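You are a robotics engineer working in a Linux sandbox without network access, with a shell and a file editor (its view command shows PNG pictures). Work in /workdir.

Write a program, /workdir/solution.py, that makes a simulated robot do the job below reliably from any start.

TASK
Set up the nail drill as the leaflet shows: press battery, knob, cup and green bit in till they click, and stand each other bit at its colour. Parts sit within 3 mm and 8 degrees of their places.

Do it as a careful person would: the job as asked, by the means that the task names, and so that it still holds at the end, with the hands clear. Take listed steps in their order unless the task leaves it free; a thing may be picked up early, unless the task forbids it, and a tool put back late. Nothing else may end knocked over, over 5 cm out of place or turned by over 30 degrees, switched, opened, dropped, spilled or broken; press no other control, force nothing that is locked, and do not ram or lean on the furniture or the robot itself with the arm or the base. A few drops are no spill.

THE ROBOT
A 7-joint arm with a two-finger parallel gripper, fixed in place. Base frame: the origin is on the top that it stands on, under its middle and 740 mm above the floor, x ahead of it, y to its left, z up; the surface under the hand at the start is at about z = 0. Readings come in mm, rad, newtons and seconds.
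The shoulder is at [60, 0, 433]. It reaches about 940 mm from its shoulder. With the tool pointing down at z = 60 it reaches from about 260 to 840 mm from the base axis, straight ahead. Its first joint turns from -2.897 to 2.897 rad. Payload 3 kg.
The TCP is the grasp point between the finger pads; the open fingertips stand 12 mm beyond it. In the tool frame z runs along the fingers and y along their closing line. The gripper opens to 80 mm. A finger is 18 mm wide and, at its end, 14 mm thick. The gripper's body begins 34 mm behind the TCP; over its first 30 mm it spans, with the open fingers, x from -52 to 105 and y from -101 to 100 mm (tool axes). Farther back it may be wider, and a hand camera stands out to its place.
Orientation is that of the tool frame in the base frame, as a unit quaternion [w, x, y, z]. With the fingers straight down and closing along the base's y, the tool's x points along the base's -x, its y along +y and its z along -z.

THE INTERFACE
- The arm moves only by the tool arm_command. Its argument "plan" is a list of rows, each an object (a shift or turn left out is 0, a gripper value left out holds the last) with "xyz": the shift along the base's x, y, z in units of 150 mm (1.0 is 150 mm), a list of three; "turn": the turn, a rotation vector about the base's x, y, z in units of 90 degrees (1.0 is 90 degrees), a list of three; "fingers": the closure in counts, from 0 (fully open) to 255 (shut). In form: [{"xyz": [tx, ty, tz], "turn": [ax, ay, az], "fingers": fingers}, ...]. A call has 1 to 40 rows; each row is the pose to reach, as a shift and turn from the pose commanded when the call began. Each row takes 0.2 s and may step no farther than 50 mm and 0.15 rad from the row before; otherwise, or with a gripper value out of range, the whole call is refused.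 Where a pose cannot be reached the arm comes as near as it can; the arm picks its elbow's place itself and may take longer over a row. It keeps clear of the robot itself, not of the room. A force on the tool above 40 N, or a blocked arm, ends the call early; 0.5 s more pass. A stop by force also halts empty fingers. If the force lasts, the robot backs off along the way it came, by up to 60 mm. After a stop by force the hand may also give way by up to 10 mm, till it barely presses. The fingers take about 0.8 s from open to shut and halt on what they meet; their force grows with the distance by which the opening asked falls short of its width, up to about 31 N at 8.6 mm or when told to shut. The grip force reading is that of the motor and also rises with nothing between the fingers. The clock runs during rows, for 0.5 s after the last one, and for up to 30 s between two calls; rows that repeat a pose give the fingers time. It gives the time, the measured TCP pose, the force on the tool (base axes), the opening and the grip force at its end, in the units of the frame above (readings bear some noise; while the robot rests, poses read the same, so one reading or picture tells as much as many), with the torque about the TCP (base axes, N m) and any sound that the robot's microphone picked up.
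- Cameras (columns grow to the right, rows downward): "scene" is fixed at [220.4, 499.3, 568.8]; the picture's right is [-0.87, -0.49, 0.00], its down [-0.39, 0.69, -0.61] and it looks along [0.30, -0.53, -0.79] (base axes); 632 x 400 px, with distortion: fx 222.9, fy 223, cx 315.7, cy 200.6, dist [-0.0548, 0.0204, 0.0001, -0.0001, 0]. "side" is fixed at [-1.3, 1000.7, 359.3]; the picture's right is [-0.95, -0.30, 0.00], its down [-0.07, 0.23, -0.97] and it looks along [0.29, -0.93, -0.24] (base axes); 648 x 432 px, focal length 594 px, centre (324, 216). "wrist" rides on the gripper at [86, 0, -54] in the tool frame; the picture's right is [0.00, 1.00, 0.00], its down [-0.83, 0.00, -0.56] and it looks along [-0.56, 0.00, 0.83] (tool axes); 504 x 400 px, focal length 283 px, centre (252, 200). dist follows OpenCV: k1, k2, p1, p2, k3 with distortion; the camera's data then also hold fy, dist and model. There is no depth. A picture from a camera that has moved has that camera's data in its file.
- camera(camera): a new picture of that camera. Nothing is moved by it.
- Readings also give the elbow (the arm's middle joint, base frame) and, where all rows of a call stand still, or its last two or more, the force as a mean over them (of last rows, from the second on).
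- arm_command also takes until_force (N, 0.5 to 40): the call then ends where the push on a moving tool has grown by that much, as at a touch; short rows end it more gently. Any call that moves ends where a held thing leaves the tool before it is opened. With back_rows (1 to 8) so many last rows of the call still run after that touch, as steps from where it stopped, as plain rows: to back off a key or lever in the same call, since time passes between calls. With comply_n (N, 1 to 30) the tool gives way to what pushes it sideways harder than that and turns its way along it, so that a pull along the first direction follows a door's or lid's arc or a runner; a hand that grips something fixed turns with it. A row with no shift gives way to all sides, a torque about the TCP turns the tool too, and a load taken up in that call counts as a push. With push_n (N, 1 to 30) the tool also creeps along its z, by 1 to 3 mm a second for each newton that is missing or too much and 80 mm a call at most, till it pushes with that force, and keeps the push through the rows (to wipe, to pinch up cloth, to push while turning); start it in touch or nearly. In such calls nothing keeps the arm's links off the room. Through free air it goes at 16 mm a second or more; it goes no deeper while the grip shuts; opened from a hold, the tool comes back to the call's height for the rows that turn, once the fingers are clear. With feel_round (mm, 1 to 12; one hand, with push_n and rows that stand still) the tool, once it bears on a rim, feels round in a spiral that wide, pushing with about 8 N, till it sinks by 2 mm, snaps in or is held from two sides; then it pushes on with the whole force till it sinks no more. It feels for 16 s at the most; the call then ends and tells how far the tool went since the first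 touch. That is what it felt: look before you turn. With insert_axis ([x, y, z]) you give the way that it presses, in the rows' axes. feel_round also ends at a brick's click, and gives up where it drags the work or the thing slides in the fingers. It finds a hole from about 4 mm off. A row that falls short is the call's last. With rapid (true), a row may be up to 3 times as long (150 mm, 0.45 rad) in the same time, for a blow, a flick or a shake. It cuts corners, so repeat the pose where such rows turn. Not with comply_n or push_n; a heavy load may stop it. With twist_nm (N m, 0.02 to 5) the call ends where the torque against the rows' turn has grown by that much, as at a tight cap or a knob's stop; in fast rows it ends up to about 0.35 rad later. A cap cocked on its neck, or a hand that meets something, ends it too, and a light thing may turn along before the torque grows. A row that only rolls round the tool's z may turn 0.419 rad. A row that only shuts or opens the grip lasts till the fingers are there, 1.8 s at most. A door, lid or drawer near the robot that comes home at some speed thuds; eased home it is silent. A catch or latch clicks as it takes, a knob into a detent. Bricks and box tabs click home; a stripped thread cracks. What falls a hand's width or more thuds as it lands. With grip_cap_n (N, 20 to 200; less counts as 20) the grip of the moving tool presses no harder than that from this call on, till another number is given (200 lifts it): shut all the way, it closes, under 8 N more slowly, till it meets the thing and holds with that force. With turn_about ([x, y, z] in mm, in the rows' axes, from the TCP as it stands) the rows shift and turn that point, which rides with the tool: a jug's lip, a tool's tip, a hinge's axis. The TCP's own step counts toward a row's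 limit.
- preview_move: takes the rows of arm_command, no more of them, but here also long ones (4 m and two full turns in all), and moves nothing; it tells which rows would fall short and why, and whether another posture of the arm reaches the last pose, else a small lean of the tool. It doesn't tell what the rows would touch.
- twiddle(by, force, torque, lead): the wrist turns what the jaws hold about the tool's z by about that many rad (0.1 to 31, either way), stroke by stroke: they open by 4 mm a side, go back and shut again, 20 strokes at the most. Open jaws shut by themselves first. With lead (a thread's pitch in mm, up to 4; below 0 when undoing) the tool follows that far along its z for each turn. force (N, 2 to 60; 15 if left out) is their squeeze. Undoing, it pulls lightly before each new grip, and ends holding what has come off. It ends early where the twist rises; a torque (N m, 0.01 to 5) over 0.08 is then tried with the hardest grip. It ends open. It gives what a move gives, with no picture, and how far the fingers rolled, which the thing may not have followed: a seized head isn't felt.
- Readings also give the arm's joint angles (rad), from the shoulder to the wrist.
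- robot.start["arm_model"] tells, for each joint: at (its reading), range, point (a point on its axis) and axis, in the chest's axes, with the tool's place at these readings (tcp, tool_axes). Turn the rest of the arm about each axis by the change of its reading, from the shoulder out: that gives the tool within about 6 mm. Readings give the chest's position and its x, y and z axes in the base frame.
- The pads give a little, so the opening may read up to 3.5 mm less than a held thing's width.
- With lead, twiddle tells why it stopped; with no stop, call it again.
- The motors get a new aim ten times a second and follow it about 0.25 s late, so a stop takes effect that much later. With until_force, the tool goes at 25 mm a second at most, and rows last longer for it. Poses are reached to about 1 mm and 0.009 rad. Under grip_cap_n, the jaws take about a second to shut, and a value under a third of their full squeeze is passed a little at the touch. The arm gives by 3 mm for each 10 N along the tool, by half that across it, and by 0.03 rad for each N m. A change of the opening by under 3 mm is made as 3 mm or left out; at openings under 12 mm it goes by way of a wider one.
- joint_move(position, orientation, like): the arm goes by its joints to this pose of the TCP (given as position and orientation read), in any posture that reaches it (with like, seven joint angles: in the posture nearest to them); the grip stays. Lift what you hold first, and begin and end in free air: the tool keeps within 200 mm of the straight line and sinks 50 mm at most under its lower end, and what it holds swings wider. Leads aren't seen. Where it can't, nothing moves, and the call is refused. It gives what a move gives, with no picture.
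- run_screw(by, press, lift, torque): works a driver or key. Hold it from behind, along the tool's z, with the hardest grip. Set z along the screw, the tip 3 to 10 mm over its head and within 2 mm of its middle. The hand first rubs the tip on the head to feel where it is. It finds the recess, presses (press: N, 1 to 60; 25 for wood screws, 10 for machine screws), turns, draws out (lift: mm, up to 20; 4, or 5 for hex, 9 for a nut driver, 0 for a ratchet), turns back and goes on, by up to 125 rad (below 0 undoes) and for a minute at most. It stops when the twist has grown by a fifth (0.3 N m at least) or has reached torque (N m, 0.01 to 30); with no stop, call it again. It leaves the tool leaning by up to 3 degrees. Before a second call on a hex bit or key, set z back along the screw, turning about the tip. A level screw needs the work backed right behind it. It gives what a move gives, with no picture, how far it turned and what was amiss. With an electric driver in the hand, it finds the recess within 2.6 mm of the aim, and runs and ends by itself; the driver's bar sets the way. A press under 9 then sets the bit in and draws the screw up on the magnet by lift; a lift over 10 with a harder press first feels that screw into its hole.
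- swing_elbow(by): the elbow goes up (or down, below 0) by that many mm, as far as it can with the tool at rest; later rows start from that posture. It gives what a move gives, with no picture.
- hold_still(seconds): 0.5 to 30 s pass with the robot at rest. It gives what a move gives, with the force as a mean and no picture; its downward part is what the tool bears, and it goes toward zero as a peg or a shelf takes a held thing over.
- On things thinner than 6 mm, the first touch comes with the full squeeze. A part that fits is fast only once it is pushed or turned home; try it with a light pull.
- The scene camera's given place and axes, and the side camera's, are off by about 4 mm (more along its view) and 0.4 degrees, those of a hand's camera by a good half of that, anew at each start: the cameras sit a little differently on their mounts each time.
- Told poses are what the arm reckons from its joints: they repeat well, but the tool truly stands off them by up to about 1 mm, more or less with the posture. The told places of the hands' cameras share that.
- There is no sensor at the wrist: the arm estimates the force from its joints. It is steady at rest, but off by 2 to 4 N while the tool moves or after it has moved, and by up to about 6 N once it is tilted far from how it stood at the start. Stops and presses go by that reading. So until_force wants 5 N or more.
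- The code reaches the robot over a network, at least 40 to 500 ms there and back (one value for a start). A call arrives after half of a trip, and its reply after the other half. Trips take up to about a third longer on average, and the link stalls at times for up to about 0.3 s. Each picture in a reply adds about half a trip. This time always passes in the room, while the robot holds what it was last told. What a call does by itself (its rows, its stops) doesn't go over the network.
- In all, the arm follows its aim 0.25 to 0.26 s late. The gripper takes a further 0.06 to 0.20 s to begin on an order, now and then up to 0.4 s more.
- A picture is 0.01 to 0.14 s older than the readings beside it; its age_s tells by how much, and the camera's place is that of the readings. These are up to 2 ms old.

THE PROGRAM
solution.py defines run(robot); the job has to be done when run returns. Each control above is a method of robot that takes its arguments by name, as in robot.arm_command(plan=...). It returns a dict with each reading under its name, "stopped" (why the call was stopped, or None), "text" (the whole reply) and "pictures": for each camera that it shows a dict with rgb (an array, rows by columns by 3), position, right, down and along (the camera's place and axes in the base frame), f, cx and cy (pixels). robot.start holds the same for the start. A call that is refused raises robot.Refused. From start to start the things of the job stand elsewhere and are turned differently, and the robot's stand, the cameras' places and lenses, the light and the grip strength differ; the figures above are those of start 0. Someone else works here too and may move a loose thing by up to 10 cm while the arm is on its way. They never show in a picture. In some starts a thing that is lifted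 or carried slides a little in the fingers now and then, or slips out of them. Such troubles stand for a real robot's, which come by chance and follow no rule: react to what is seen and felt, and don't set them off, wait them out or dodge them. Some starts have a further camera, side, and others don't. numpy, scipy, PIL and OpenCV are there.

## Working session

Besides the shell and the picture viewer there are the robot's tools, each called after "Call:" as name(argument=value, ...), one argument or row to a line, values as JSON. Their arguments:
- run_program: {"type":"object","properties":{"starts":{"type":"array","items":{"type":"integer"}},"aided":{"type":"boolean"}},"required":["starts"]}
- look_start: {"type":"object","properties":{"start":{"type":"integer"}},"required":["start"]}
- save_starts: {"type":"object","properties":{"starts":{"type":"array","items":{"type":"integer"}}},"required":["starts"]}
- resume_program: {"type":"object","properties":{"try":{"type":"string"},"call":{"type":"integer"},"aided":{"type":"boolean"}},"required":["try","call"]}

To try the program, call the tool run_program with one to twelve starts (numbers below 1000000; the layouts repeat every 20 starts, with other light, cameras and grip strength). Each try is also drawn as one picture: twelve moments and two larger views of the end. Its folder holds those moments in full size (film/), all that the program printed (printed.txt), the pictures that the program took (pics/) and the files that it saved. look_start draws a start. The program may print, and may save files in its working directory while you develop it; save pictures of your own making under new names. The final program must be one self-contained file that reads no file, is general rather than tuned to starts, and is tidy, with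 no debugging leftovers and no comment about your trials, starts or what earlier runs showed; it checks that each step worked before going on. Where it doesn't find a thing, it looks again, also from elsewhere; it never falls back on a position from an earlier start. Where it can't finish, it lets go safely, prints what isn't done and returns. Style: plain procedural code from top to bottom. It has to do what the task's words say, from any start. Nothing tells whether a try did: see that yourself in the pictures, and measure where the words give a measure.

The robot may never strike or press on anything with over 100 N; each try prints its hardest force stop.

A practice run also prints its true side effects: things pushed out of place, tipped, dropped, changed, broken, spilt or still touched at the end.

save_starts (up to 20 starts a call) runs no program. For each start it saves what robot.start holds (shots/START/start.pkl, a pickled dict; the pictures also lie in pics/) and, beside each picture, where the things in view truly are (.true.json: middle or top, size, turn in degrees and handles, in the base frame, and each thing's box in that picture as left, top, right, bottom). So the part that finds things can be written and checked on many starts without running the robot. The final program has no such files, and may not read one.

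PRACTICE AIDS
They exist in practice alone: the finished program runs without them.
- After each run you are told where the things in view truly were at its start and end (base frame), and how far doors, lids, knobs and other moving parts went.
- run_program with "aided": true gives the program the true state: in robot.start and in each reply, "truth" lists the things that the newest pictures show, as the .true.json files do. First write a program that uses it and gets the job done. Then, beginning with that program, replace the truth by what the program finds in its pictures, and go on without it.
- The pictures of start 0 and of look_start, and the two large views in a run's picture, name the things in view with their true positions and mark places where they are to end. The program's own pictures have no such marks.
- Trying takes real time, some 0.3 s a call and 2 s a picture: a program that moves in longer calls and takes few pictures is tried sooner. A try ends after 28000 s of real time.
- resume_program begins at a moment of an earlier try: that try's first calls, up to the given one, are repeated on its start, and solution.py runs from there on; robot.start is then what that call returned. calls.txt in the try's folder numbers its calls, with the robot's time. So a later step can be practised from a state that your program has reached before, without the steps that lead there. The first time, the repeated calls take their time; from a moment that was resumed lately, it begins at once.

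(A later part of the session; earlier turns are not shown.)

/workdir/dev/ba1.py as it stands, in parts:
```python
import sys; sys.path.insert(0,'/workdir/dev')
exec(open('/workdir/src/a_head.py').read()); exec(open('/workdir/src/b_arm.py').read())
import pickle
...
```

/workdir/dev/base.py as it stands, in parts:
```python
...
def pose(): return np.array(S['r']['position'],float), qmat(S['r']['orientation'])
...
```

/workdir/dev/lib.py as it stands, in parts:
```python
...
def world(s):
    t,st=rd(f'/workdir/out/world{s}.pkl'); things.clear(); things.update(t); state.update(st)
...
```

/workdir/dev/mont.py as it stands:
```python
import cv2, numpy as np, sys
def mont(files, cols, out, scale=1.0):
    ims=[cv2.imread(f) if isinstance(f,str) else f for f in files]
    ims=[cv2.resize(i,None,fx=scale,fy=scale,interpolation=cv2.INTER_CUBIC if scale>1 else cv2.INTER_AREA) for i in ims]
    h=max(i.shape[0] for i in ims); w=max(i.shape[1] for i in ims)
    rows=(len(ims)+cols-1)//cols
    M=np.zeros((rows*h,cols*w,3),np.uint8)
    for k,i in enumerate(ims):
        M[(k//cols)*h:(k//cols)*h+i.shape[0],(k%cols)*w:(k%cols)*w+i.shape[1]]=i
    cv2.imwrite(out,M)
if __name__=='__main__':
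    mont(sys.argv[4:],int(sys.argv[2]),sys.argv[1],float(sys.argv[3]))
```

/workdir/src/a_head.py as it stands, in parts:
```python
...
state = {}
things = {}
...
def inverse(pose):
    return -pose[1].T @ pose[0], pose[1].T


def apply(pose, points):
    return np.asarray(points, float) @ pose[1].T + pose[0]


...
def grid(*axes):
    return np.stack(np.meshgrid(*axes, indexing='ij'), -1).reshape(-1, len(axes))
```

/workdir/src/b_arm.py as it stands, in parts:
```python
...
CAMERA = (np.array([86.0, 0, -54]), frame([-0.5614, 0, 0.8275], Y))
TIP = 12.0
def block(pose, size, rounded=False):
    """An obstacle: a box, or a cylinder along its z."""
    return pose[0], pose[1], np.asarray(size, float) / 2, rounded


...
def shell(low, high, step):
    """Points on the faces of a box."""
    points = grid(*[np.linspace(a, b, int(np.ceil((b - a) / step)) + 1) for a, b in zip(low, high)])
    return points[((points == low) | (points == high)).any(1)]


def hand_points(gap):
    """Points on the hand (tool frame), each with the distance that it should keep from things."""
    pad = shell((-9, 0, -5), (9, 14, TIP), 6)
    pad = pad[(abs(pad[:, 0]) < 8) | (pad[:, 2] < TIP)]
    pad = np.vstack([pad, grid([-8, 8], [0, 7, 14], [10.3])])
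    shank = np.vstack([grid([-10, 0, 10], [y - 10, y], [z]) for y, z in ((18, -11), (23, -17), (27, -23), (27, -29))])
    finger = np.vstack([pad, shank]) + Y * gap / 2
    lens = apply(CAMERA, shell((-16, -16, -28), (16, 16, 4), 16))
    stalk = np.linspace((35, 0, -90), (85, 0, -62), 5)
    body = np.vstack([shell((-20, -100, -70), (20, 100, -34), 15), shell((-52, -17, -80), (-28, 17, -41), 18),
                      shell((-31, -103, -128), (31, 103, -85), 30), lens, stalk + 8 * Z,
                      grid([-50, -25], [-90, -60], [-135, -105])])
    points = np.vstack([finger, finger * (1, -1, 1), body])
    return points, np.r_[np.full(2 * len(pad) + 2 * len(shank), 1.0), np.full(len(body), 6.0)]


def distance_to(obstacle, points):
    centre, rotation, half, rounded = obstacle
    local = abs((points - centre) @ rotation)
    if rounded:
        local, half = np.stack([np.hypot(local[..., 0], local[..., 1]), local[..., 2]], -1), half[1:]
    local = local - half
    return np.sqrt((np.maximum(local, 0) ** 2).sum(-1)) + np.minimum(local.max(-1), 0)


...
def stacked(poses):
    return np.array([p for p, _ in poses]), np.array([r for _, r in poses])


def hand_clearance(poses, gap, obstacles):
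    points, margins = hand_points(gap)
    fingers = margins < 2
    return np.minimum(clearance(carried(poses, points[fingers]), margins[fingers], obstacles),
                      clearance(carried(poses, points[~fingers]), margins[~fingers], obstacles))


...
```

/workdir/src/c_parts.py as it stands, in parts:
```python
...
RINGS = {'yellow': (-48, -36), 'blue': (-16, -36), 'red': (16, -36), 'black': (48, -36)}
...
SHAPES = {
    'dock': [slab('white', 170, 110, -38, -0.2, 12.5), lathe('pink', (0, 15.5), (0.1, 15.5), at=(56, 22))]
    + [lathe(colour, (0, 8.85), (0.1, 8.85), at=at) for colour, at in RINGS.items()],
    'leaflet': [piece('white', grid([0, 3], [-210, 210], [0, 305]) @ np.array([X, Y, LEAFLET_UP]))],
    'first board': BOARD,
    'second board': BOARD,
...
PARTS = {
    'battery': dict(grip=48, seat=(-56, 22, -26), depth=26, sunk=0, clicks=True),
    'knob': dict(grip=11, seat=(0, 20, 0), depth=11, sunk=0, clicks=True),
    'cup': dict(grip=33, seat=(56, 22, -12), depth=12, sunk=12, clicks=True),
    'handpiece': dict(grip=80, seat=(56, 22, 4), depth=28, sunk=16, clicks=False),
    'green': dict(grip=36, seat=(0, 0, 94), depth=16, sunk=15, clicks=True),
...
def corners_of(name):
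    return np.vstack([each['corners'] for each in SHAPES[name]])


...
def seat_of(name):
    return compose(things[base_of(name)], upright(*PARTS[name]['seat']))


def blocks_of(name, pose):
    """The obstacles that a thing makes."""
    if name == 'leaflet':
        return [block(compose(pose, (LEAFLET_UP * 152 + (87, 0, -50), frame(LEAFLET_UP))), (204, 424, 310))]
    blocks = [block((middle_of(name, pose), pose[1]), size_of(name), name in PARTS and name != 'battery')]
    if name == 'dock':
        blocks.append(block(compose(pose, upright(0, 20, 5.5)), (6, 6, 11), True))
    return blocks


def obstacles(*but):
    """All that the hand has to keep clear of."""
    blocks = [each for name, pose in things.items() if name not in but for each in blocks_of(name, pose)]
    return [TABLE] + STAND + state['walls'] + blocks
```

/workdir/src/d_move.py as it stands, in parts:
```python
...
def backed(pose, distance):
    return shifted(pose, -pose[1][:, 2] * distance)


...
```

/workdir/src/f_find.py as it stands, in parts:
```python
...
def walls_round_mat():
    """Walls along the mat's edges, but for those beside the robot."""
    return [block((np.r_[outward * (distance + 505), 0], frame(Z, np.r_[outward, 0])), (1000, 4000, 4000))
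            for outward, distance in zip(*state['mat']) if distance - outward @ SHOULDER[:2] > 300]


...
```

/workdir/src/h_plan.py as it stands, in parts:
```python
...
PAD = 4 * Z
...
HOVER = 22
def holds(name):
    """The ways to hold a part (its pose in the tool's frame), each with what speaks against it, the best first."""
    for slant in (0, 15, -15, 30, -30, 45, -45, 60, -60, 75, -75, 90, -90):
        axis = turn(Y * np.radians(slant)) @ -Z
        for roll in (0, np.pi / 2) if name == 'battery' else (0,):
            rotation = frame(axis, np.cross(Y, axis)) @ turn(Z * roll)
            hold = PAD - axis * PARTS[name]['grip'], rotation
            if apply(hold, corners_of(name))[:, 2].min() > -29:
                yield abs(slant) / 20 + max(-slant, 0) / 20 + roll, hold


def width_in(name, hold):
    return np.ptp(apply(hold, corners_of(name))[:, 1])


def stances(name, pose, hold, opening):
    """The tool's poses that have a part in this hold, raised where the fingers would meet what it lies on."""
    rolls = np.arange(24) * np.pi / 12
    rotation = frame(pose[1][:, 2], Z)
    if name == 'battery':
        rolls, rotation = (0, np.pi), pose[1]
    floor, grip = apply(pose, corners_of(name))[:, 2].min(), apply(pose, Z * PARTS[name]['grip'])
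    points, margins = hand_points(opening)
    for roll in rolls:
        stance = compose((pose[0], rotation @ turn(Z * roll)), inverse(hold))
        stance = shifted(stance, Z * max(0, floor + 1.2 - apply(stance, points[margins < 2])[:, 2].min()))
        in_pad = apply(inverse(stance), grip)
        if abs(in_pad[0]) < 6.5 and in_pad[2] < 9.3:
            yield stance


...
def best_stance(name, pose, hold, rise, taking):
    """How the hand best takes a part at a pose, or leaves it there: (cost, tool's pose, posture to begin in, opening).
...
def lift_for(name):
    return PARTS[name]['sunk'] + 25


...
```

View /workdir/out/a.png

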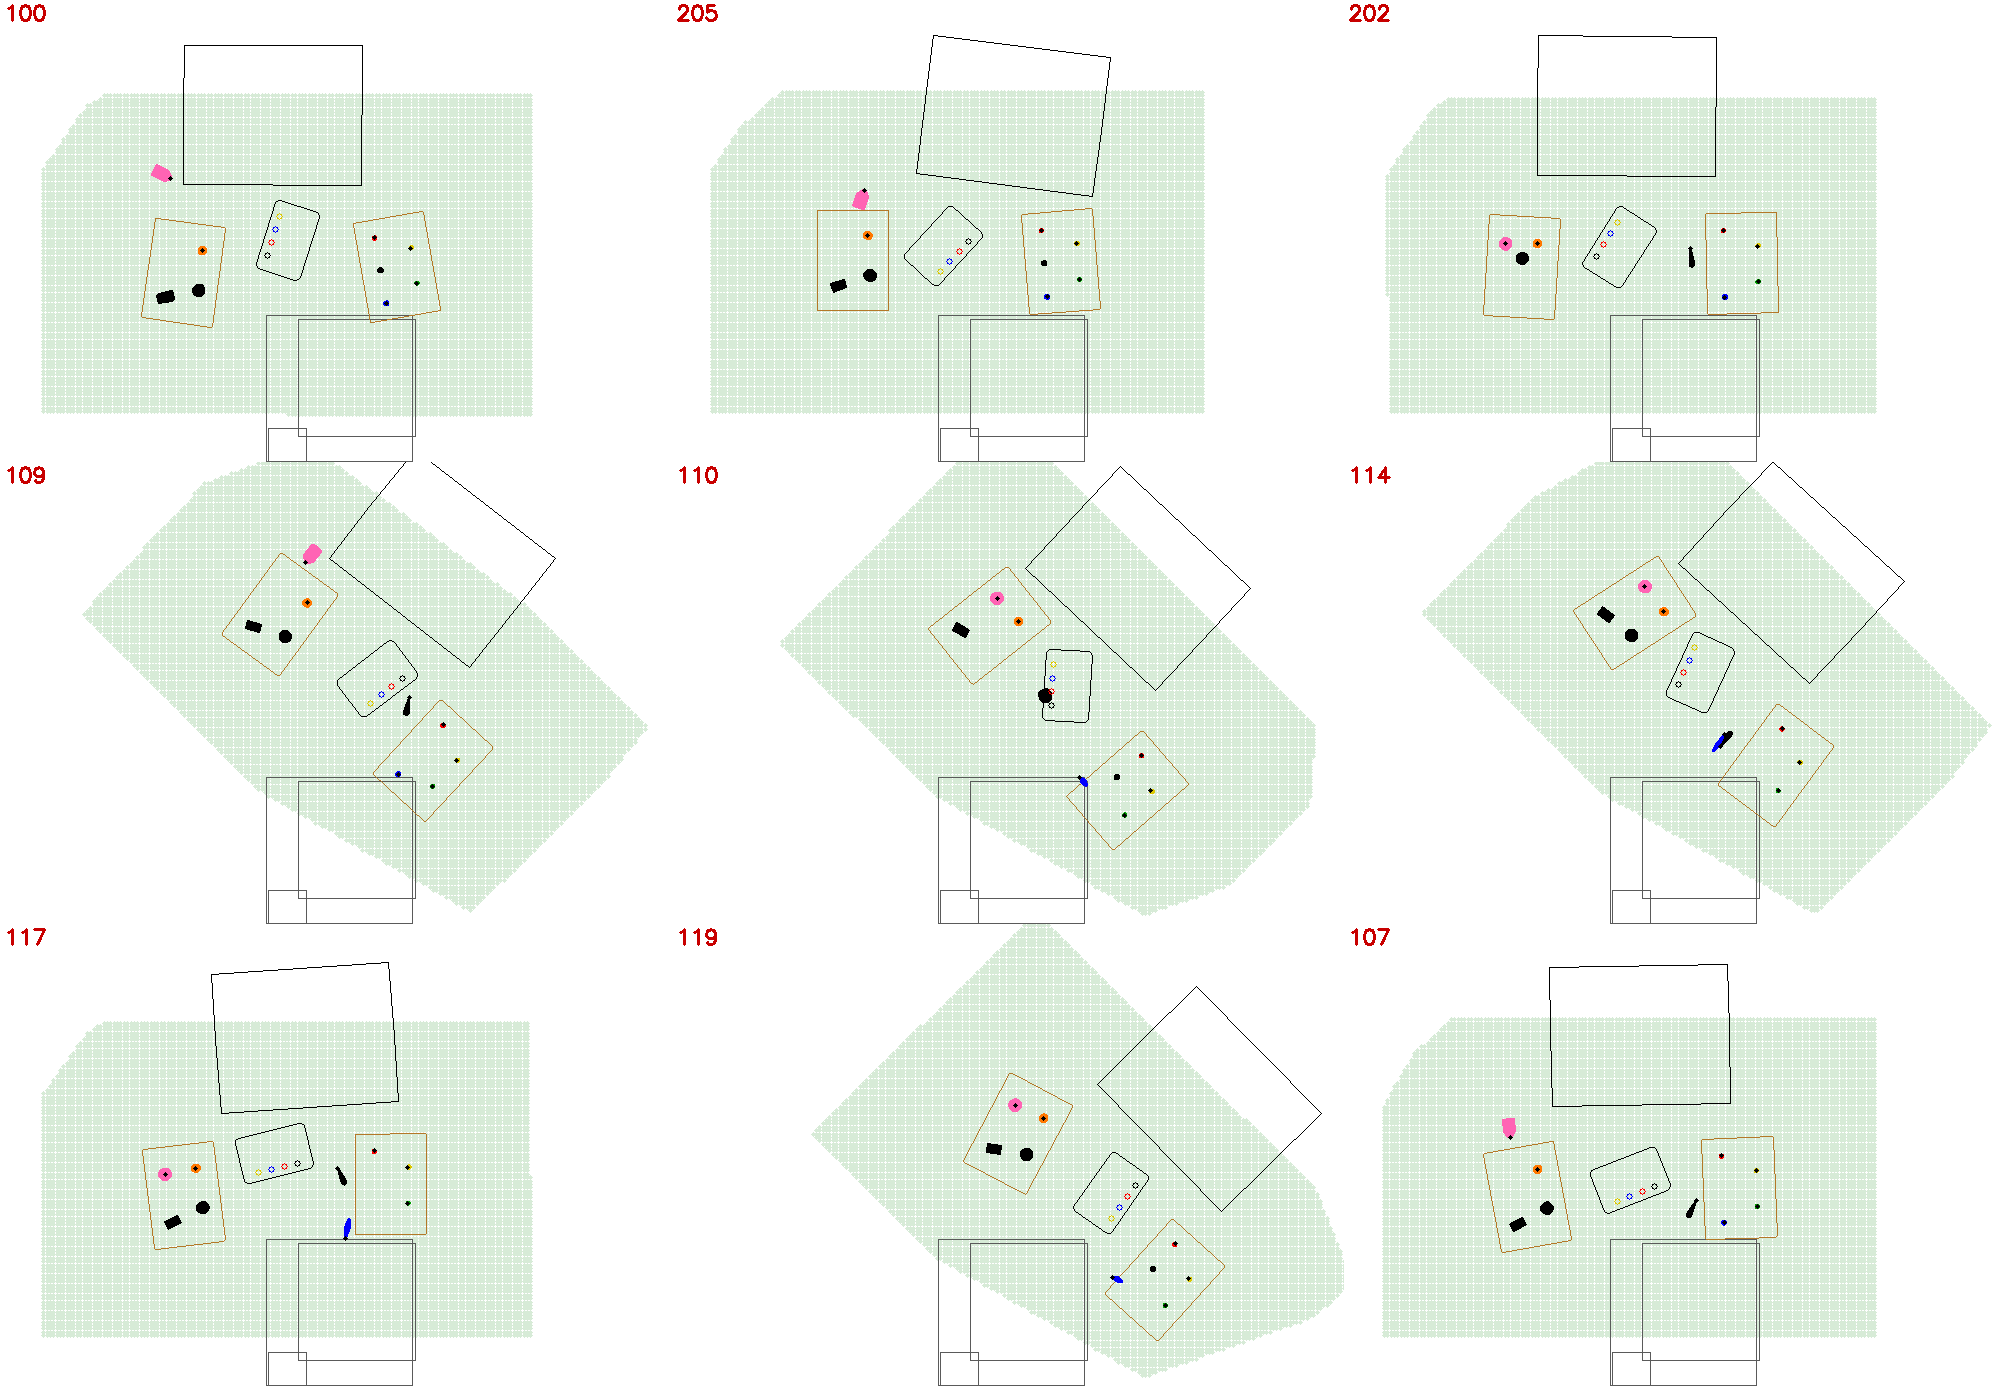

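```bash
cd /workdir && python - <<'E'
import re
p='src/b_arm.py'; s=open(p).read()
old=s[s.index('def hand_points'):s.index('def distance_to')]
new='''def hand_points(gap):
    """Points on the hand (tool frame), each with the distance that it should keep from things."""
    shank = [grid([-10, 0, 10], [y - 10, y], [z]) for y, z in ((18, -11), (23, -17), (27, -23), (27, -29))]
    finger = np.vstack([shell((-9, 0, -5), (9, 14, TIP), 6)] + shank) + Y * gap / 2
    lens = apply(CAMERA, shell((-17, -11, -26), (17, 11, 0), 14))
    stalk = np.linspace((35, 0, -82), (80, 0, -60), 5)
    body = np.vstack([shell((-20, -100, -70), (20, 100, -34), 15), shell((-52, -17, -80), (-28, 17, -46), 18),
                      shell((-31, -103, -128), (31, 103, -85), 30), lens, stalk, grid([-50, -25], [-90, -60], [-135, -105])])
    points = np.vstack([finger, finger * (1, -1, 1), body])
    return points, np.r_[np.full(2 * len(finger), 0.8), np.full(len(body), 4.0)]


'''
s=s.replace(old,new).rstrip('\n')+'\n'; open(p,'w').write(s)
p='src/c_parts.py'; s=open(p).read()
old=s[s.index("    blocks = [block((middle_of"):s.index("    if name == 'dock':\n        blocks")]
new='''    blocks = []
    for each in SHAPES[name]:
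        size = np.ptp(each['corners'], axis=0)
        if size.min() > 1:
            rounded = name in PARTS and name != 'battery'
            blocks.append(block((apply(pose, each['middle']), pose[1]), np.maximum(size, (5, 5, 0)), rounded))
'''
s=s.replace(old,new); open(p,'w').write(s)
p='src/h_plan.py'; s=open(p).read()
s=s.replace("for slant in (0, 15, -15, 30, -30, 45, -45, 60, -60, 75, -75, 90, -90):","for slant in sorted(np.r_[np.arange(-90, 91, 7.5), 105, 120, 135, 150, -105, -120, -135, -150], key=abs):")
s=s.replace("""        in_pad = apply(inverse(stance), grip)
        if abs(in_pad[0]) < 6.5 and in_pad[2] < 9.3:""","""        if abs(apply(inverse(stance), grip) - PAD).max() < 6.5:""")
open(p,'w').write(s)
E
cat > dev/t10.py <<'E'
exec(open('/workdir/dev/lib.py').read())
state.update(shyness=0,seated=[])
for a in sys.argv[1:]:
    s,name=a.split(':'); s=int(s)
    world(s); state['walls']=walls_round_mat()
    for n in PARTS:
        if n==name or (n in RINGS and name in RINGS and things[n][1][2,2]<.9): 
            if name not in RINGS: break
        else: things[n]=seat_of(n)
    print(a,things[name][0],things[name][1][:,2],'seat',seat_of(name)[0],'low',apply(things[name],corners_of(name))[:,2].min())
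    B=obstacles(name); names=['table','plate','pole','ped','l0','l1','l2']+['wall']*len(state['walls'])+[k for k in things if k!=name for _ in blocks_of(k,things[k])]
    for pose,rise,tk in((things[name],lift_for(name),True),(seat_of(name),PARTS[name]['depth']+HOVER,False)):
        o='  take' if tk else '  seat'
        for c,h in holds(name):
            b=np.degrees(np.arctan2(-h[1][0,2],-h[1][2,2]))
            if not tk and (abs(b)<37 or abs(b)>90): continue
            op=width_in(name,h)+7; S=list(stances(name,pose,h,op))
            if not S: continue
            sp=np.array([np.minimum(hand_clearance(stacked(S),op,[b]),hand_clearance(stacked([backed(x,30) for x in S]),op,[b])) for b in B]); m=sp.min(0); k=m.argmax()
            if m[k]>0: o+=f" | {b:.0f}: {(m>0).sum()} free {m[k]:.0f} c{best_stance(name,pose,h,rise,tk)[0]:.0f}"
            elif m[k]>-9: o+=f" | {b:.0f}: {names[sp[:,k].argmin()][:6]}{m[k]:.0f}"
        print(o)
E
python dev/t10.py 205:cup 100:cup 109:cup 107:cup 103:cup 112:cup 115:cup 202:black 109:black 107:black 117:black 117:blue 114:black 114:blue 110:blue 119:blue 101:blue 116:black
```

```text
205:cup [447.22 391.91  14.26] [-0.95  0.31 -0.02] seat [370.45 181.95  27.16] low -1.4367416156514299
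  take | 53: handpi-8 | 60: handpi-7 | -68: table-1 | 68: table-1 | -75: second-1 | 75: second-1 | -82: second-2 | 82: second-2 | -90: second-3 | 90: second-3 | 105: second-2 | -105: second-2 | 120: table-1 | -120: table-1 | -135: table-1 | -150: table-8
  seat | -38: 24 free 9 c1 | 38: 17 free 9 c1 | -45: 19 free 8 c1 | 45: 12 free 8 c1 | -53: 12 free 8 c1 | 53: 10 free 8 c1 | -60: 3 free 9 c1 | 60: table-2 | -68: dock-1 | -75: dock-6 | -82: dock-8
100:cup [474.63 444.04  14.53] [ 0.46  0.89 -0.01] seat [267.56 161.14  27.72] low -0.6321489670270939
  take | 30: table-8 | 38: table-1 | 45: 1 free 1 cinf | -53: table-5 | 53: 1 free 2 cinf | -60: 1 free 2 c3 | 60: 1 free 2 c3 | -68: 1 free 3 c3 | 68: 1 free 3 c3 | -75: 1 free 2 c3 | 75: 1 free 2 c3 | -82: table-0 | 82: table-0 | -90: leafle-5 | 90: leafle-5
  seat | -38: 24 free 9 c1 | 38: 15 free 9 c1 | -45: 9 free 8 c1 | 45: 4 free 8 c1 | -53: 7 free 6 c2 | 53: 4 free 8 c2 | -60: dock-2 | 60: table-2 | -68: batter-6 | -75: batter-8 | -82: batter-8 | -90: batter-8
109:cup [661.33 121.68   9.29] [ 0.73 -0.58  0.36] seat [435.37 -79.42  27.44] low -0.061561070009853225
  take | -38: table-3 | 38: leafle-5 | -45: 2 free 2 c4 | 45: 1 free 0 cinf | -53: 3 free 7 c2 | 53: 2 free 3 c3 | -60: 3 free 11 c0 | 60: 3 free 11 c0 | -68: 3 free 11 c0 | 68: 3 free 11 c0 | -75: 3 free 11 c0 | 75: 4 free 11 c0 | -82: 4 free 10 c0 | 82: 4 free 10 c0 | -90: 3 free 10 c0 | 90: 3 free 10 c0 | -105: 2 free 1 c4
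  seat | -38: 24 free 9 c1 | 38: 18 free 9 c1 | -45: 19 free 8 c1 | 45: 10 free 8 c1 | -53: 11 free 8 c2 | 53: 8 free 8 c1 | -60: 2 free 8 c2 | 60: table-2 | -68: 1 free 8 cinf | -75: 1 free 7 cinf | -82: leafle-0
107:cup [391.88 454.5   14.  ] [ 1.    0.09 -0.  ] seat [331.4  124.08  27.29] low -0.9004429449955378
  take | 30: table-8 | 38: table-1 | 45: 1 free 1 cinf | -53: table-5 | 53: 1 free 1 c4 | -60: 1 free 2 c3 | 60: 1 free 2 c3 | -68: 1 free 2 c3 | 68: 1 free 2 c3 | -75: 1 free 3 c3 | 75: 1 free 3 c3 | -82: 1 free 4 c2 | 82: 1 free 4 c2 | -90: 1 free 5 c2 | 90: 1 free 5 c2 | 105: 1 free 3 c3 | -105: 1 free 3 c3 | -120: 1 free 2 c5
  seat | -38: 24 free 9 c1 | 38: 22 free 9 c1 | -45: 21 free 8 c1 | 45: 16 free 8 c1 | -53: 18 free 8 c1 | 53: 13 free 8 c1 | -60: 9 free 9 c1 | 60: table-2 | -68: 7 free 9 c1 | -75: 4 free 9 c3 | -82: 1 free 2 cinf
103:cup [394.09 543.97  26.75] [ 0.95 -0.09 -0.3 ] seat [387.46 246.83  27.78] low -0.34340827009518904
  take | 53: leafle-9 | 60: leafle-2 | -68: table-8 | 68: 1 free 0 cinf | -75: 3 free 5 c2 | 75: 3 free 5 c2 | -82: 3 free 5 c2 | 82: 3 free 5 c2 | -90: 3 free 6 c2 | 90: 3 free 6 c2 | 105: 4 free 8 c1 | -105: 4 free 8 c1 | 120: 3 free 6 c1 | -120: 3 free 6 c1 | 135: second-6 | -135: 2 free 3 c4 | -150: second-6
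  seat | -38: 24 free 9 c1 | 38: 17 free 9 c1 | -45: 20 free 8 c1 | 45: 11 free 8 c1 | -53: 12 free 8 c2 | 53: 9 free 8 c2 | -60: 3 free 9 c2 | 60: table-2 | -68: 3 free 8 cinf | -75: 2 free 8 cinf | -82: 2 free 4 cinf | -90: dock-1
112:cup [638.82  72.03  26.63] [ 0.91 -0.33 -0.27] seat [390.37  25.33  28.26] low 0.5489850939191676
  take | 45: table-7 | 53: 1 free 0 cinf | 60: 2 free 1 cinf | -68: table-5 | 68: 1 free 0 c7 | -75: 2 free 1 c4 | 75: 2 free 1 c4 | -82: 2 free 1 c7 | 82: 2 free 1 c7 | -90: 3 free 1 c7 | 90: 1 free 0 cinf | 105: handpi-6 | -105: 3 free 3 c4 | 120: handpi-6 | -120: 1 free 1 c4 | 135: second-8 | -135: handpi-7
  seat | -38: 24 free 9 c1 | 38: 22 free 9 c1 | -45: 21 free 8 c1 | 45: 16 free 8 c1 | -53: 17 free 8 c1 | 53: 16 free 8 c1 | -60: 10 free 9 c1 | 60: table-1 | -68: 10 free 9 c1 | -75: 10 free 10 c0 | -82: 9 free 5 c2 | -90: 1 free 0 c6
115:cup [432.06 406.89  14.6 ] [-0.41 -0.91 -0.01] seat [308.79 158.87  27.42] low -0.5578446111845832
  take | 45: handpi-6 | 53: handpi-6 | -60: second-3 | 60: handpi-2 | -68: 1 free 1 c4 | 68: 1 free 1 c4 | -75: 1 free 3 c3 | 75: 1 free 3 c3 | -82: 1 free 4 c2 | 82: 1 free 4 c2 | -90: 1 free 5 c2 | 90: 1 free 5 c2 | 105: 1 free 4 c3 | -105: 1 free 4 c3 | 120: 1 free 2 c3 | -120: 1 free 2 c3 | -135: 1 free 2 c3 | -150: table-7
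  seat | -38: 24 free 9 c1 | 38: 22 free 9 c1 | -45: 20 free 8 c1 | 45: 16 free 8 c1 | -53: 17 free 8 c1 | 53: 11 free 8 c1 | -60: 6 free 9 cinf | 60: table-2 | -68: 5 free 9 cinf | -75: 3 free 8 cinf | -82: 1 free 0 cinf | -90: handpi-7
202:black [307.31  24.96   0.79] [-0.98 -0.09  0.16] seat [290.05 249.96  21.62] low -0.642250619690004
  take | 45: plate-8 | 53: table-0 | 60: table-0 | 68: table-0 | -75: table-0 | 75: table-0 | -82: table-0 | 82: table-0 | -90: table-0 | 90: table-0 | 105: table-0 | -105: table-0 | -120: batter-1
  seat | -38: 6 free 5 c2 | 38: 6 free 5 c2 | -45: 6 free 5 c2 | 45: 6 free 4 c3 | -53: 6 free 5 c2 | 53: blue-6 | -60: 7 free 5 c2 | 60: table-5 | -68: 7 free 6 c2 | -75: 7 free 5 c2 | -82: second-3 | -90: dock-6
109:black [ 339.14 -124.02    1.38] [-0.98  0.17  0.13] seat [ 384.5  -108.41   21.44] low -0.5484642476543493
  take | 45: dock-5 | 53: dock-2 | -60: yellow-6 | 60: yellow-6 | -68: yellow-7 | 68: yellow-7 | -75: yellow-4 | 75: yellow-4 | -82: yellow-4 | 82: yellow-4 | -90: blue-5 | 90: blue-5 | -105: yellow-6
  seat | -38: 5 free 5 c2 | 38: 6 free 5 c2 | -45: 5 free 5 c2 | 45: 6 free 5 c2 | -53: 6 free 5 c2 | 53: 3 free 5 c2 | -60: 4 free 2 c3 | 60: table-5 | -68: 3 free 3 c3 | -75: 3 free 2 c7 | -82: blue-4 | -90: dock-6
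107:black [240.71  10.9    1.89] [-0.88  0.47  0.1 ] seat [274.5  110.25  21.29] low -0.8091347369724602
  take | 82: plate-9 | 90: plate-3 | 105: dock-4
  seat | -38: 5 free 5 c3 | 38: 4 free 5 c3 | -45: 1 free 5 c4 | 45: 1 free 5 c4 | -53: 2 free 5 c3 | 53: plate-5 | -60: 2 free 5 c2 | 60: handpi-7 | -68: 2 free 6 c2 | -75: 3 free 5 c2 | -82: first -2
117:black [318.96  46.41   2.63] [-0.91 -0.41  0.09] seat [329.9  141.63  21.3 ] low -0.6618912803439683
  take | 53: plate-1 | -60: first -5 | 60: table-0 | -68: table-0 | 68: table-0 | -75: table-0 | 75: table-0 | -82: table-0 | 82: table-0 | -90: table-0 | 90: table-0 | 105: table-0 | -105: table-0 | 120: table-4 | -120: table-0 | -135: dock-4
  seat | -38: 7 free 5 c3 | 38: 5 free 5 c3 | -45: 7 free 5 c3 | 45: 5 free 5 c3 | -53: 5 free 5 c3 | 53: 5 free 5 c4 | -60: 4 free 5 c2 | 60: table-6 | -68: 5 free 6 c2 | -75: 5 free 5 c2 | -82: dock-0 | -90: dock-4
117:blue [150.79  27.23  12.32] [ 0.96 -0.17 -0.21] seat [314.88 203.84  21.3 ] low -0.3201312711424116
  take | -82: first -8 | -90: plate-8
  seat | -38: 2 free 2 c4 | 38: 3 free 2 c4 | -45: 1 free 2 c8 | 45: 1 free 2 cinf | -53: 1 free 2 c9 | 53: 1 free 2 cinf | -60: 1 free 1 cinf | 60: table-8 | -68: 1 free 1 cinf | -75: 1 free 0 cinf | -82: 1 free 1 cinf | -90: table-2
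114:black [222.31 -46.58   0.76] [ 0.81 -0.57  0.13] seat [369.85  54.24  21.21] low -0.8787019808517864
  take | -75: cup-9 | 75: cup-9 | -82: handpi-8 | 82: handpi-8 | -90: blue-3 | 90: plate-7
  seat | -38: 7 free 5 c2 | 38: 6 free 5 c3 | -45: 8 free 5 c3 | 45: 6 free 5 c3 | -53: 6 free 5 c3 | 53: 5 free 5 c3 | -60: 6 free 5 c2 | 60: table-6 | -68: 6 free 6 c2 | -75: 7 free 6 c2 | -82: 1 free 1 c4 | -90: dock-2
114:blue [250.5  -54.94  12.18] [-0.82  0.52 -0.23] seat [428.13  27.78  21.21] low -1.0677034658268596
  take | 105: plate-6 | 120: handpi-5 | -120: handpi-5
  seat | -38: 2 free 3 c3 | 38: 2 free 3 c3 | -45: 2 free 2 c4 | 45: 2 free 0 c4 | -53: 2 free 2 c6 | 53: red-4 | -60: 2 free 2 c6 | 60: table-8 | -68: 2 free 2 c6 | -75: 1 free 1 c7 | -82: second-5 | -90: dock-9
110:blue [ 149.91 -120.49   -3.74] [-0.4  -0.32  0.86] seat [384.81 -56.4   22.02] low -4.308069649634493
  take
  seat | -38: 2 free 2 c4 | 38: 3 free 2 c4 | -45: 1 free 2 c4 | 45: 1 free 2 c4 | -53: 2 free 2 c6 | 53: 1 free 2 c6 | -60: 2 free 2 c6 | 60: table-7 | -68: 2 free 2 c6 | -75: 2 free 2 c6 | -82: dock-4 | -90: second-9
119:blue [  59.29 -198.76    0.52] [-0.2  -0.45  0.87] seat [ 225.94 -215.92   21.65] low -0.029676908939570423
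  take | -0: first -3 | -7: first -2 | 7: first -2 | -15: first -1 | 15: first -1 | -22: first -0 | 22: first -3 | -30: 1 free 1 c5 | 30: first -5 | -38: first -1 | 38: plate-7 | -45: first -1
  seat | -38: 2 free 2 c6 | 38: 2 free 2 c7 | -45: 2 free 2 c6 | 45: 2 free 2 c6 | -53: 2 free 2 c6 | 53: red-5 | -60: 2 free 2 c6 | 60: table-8 | -68: 2 free 2 c6 | -75: 2 free 2 c6 | -82: yellow-4 | -90: dock-9
101:blue [216.04 -69.08   9.8 ] [ 0.98 -0.14 -0.17] seat [404.24 -23.17  21.16] low -1.2582537390477775
  take | 82: handpi-5 | -90: knob-5 | 90: handpi-3 | -105: first -2 | -120: first -3
  seat | -38: 2 free 2 c4 | 38: 3 free 2 c4 | -45: 2 free 2 c4 | 45: 2 free 2 c4 | -53: 2 free 2 c6 | 53: 2 free 2 cinf | -60: 2 free 2 c6 | 60: table-8 | -68: 2 free 2 c6 | -75: 2 free 2 c6 | -82: second-1 | -90: dock-6Traceback (most recent call last):
  File "/workdir/dev/t10.py", line 7, in <module>
    if n==name or (n in RINGS and name in RINGS and things[n][1][2,2]<.9):
                                                    ~~~~~~^^^
KeyError: 'blue'
```

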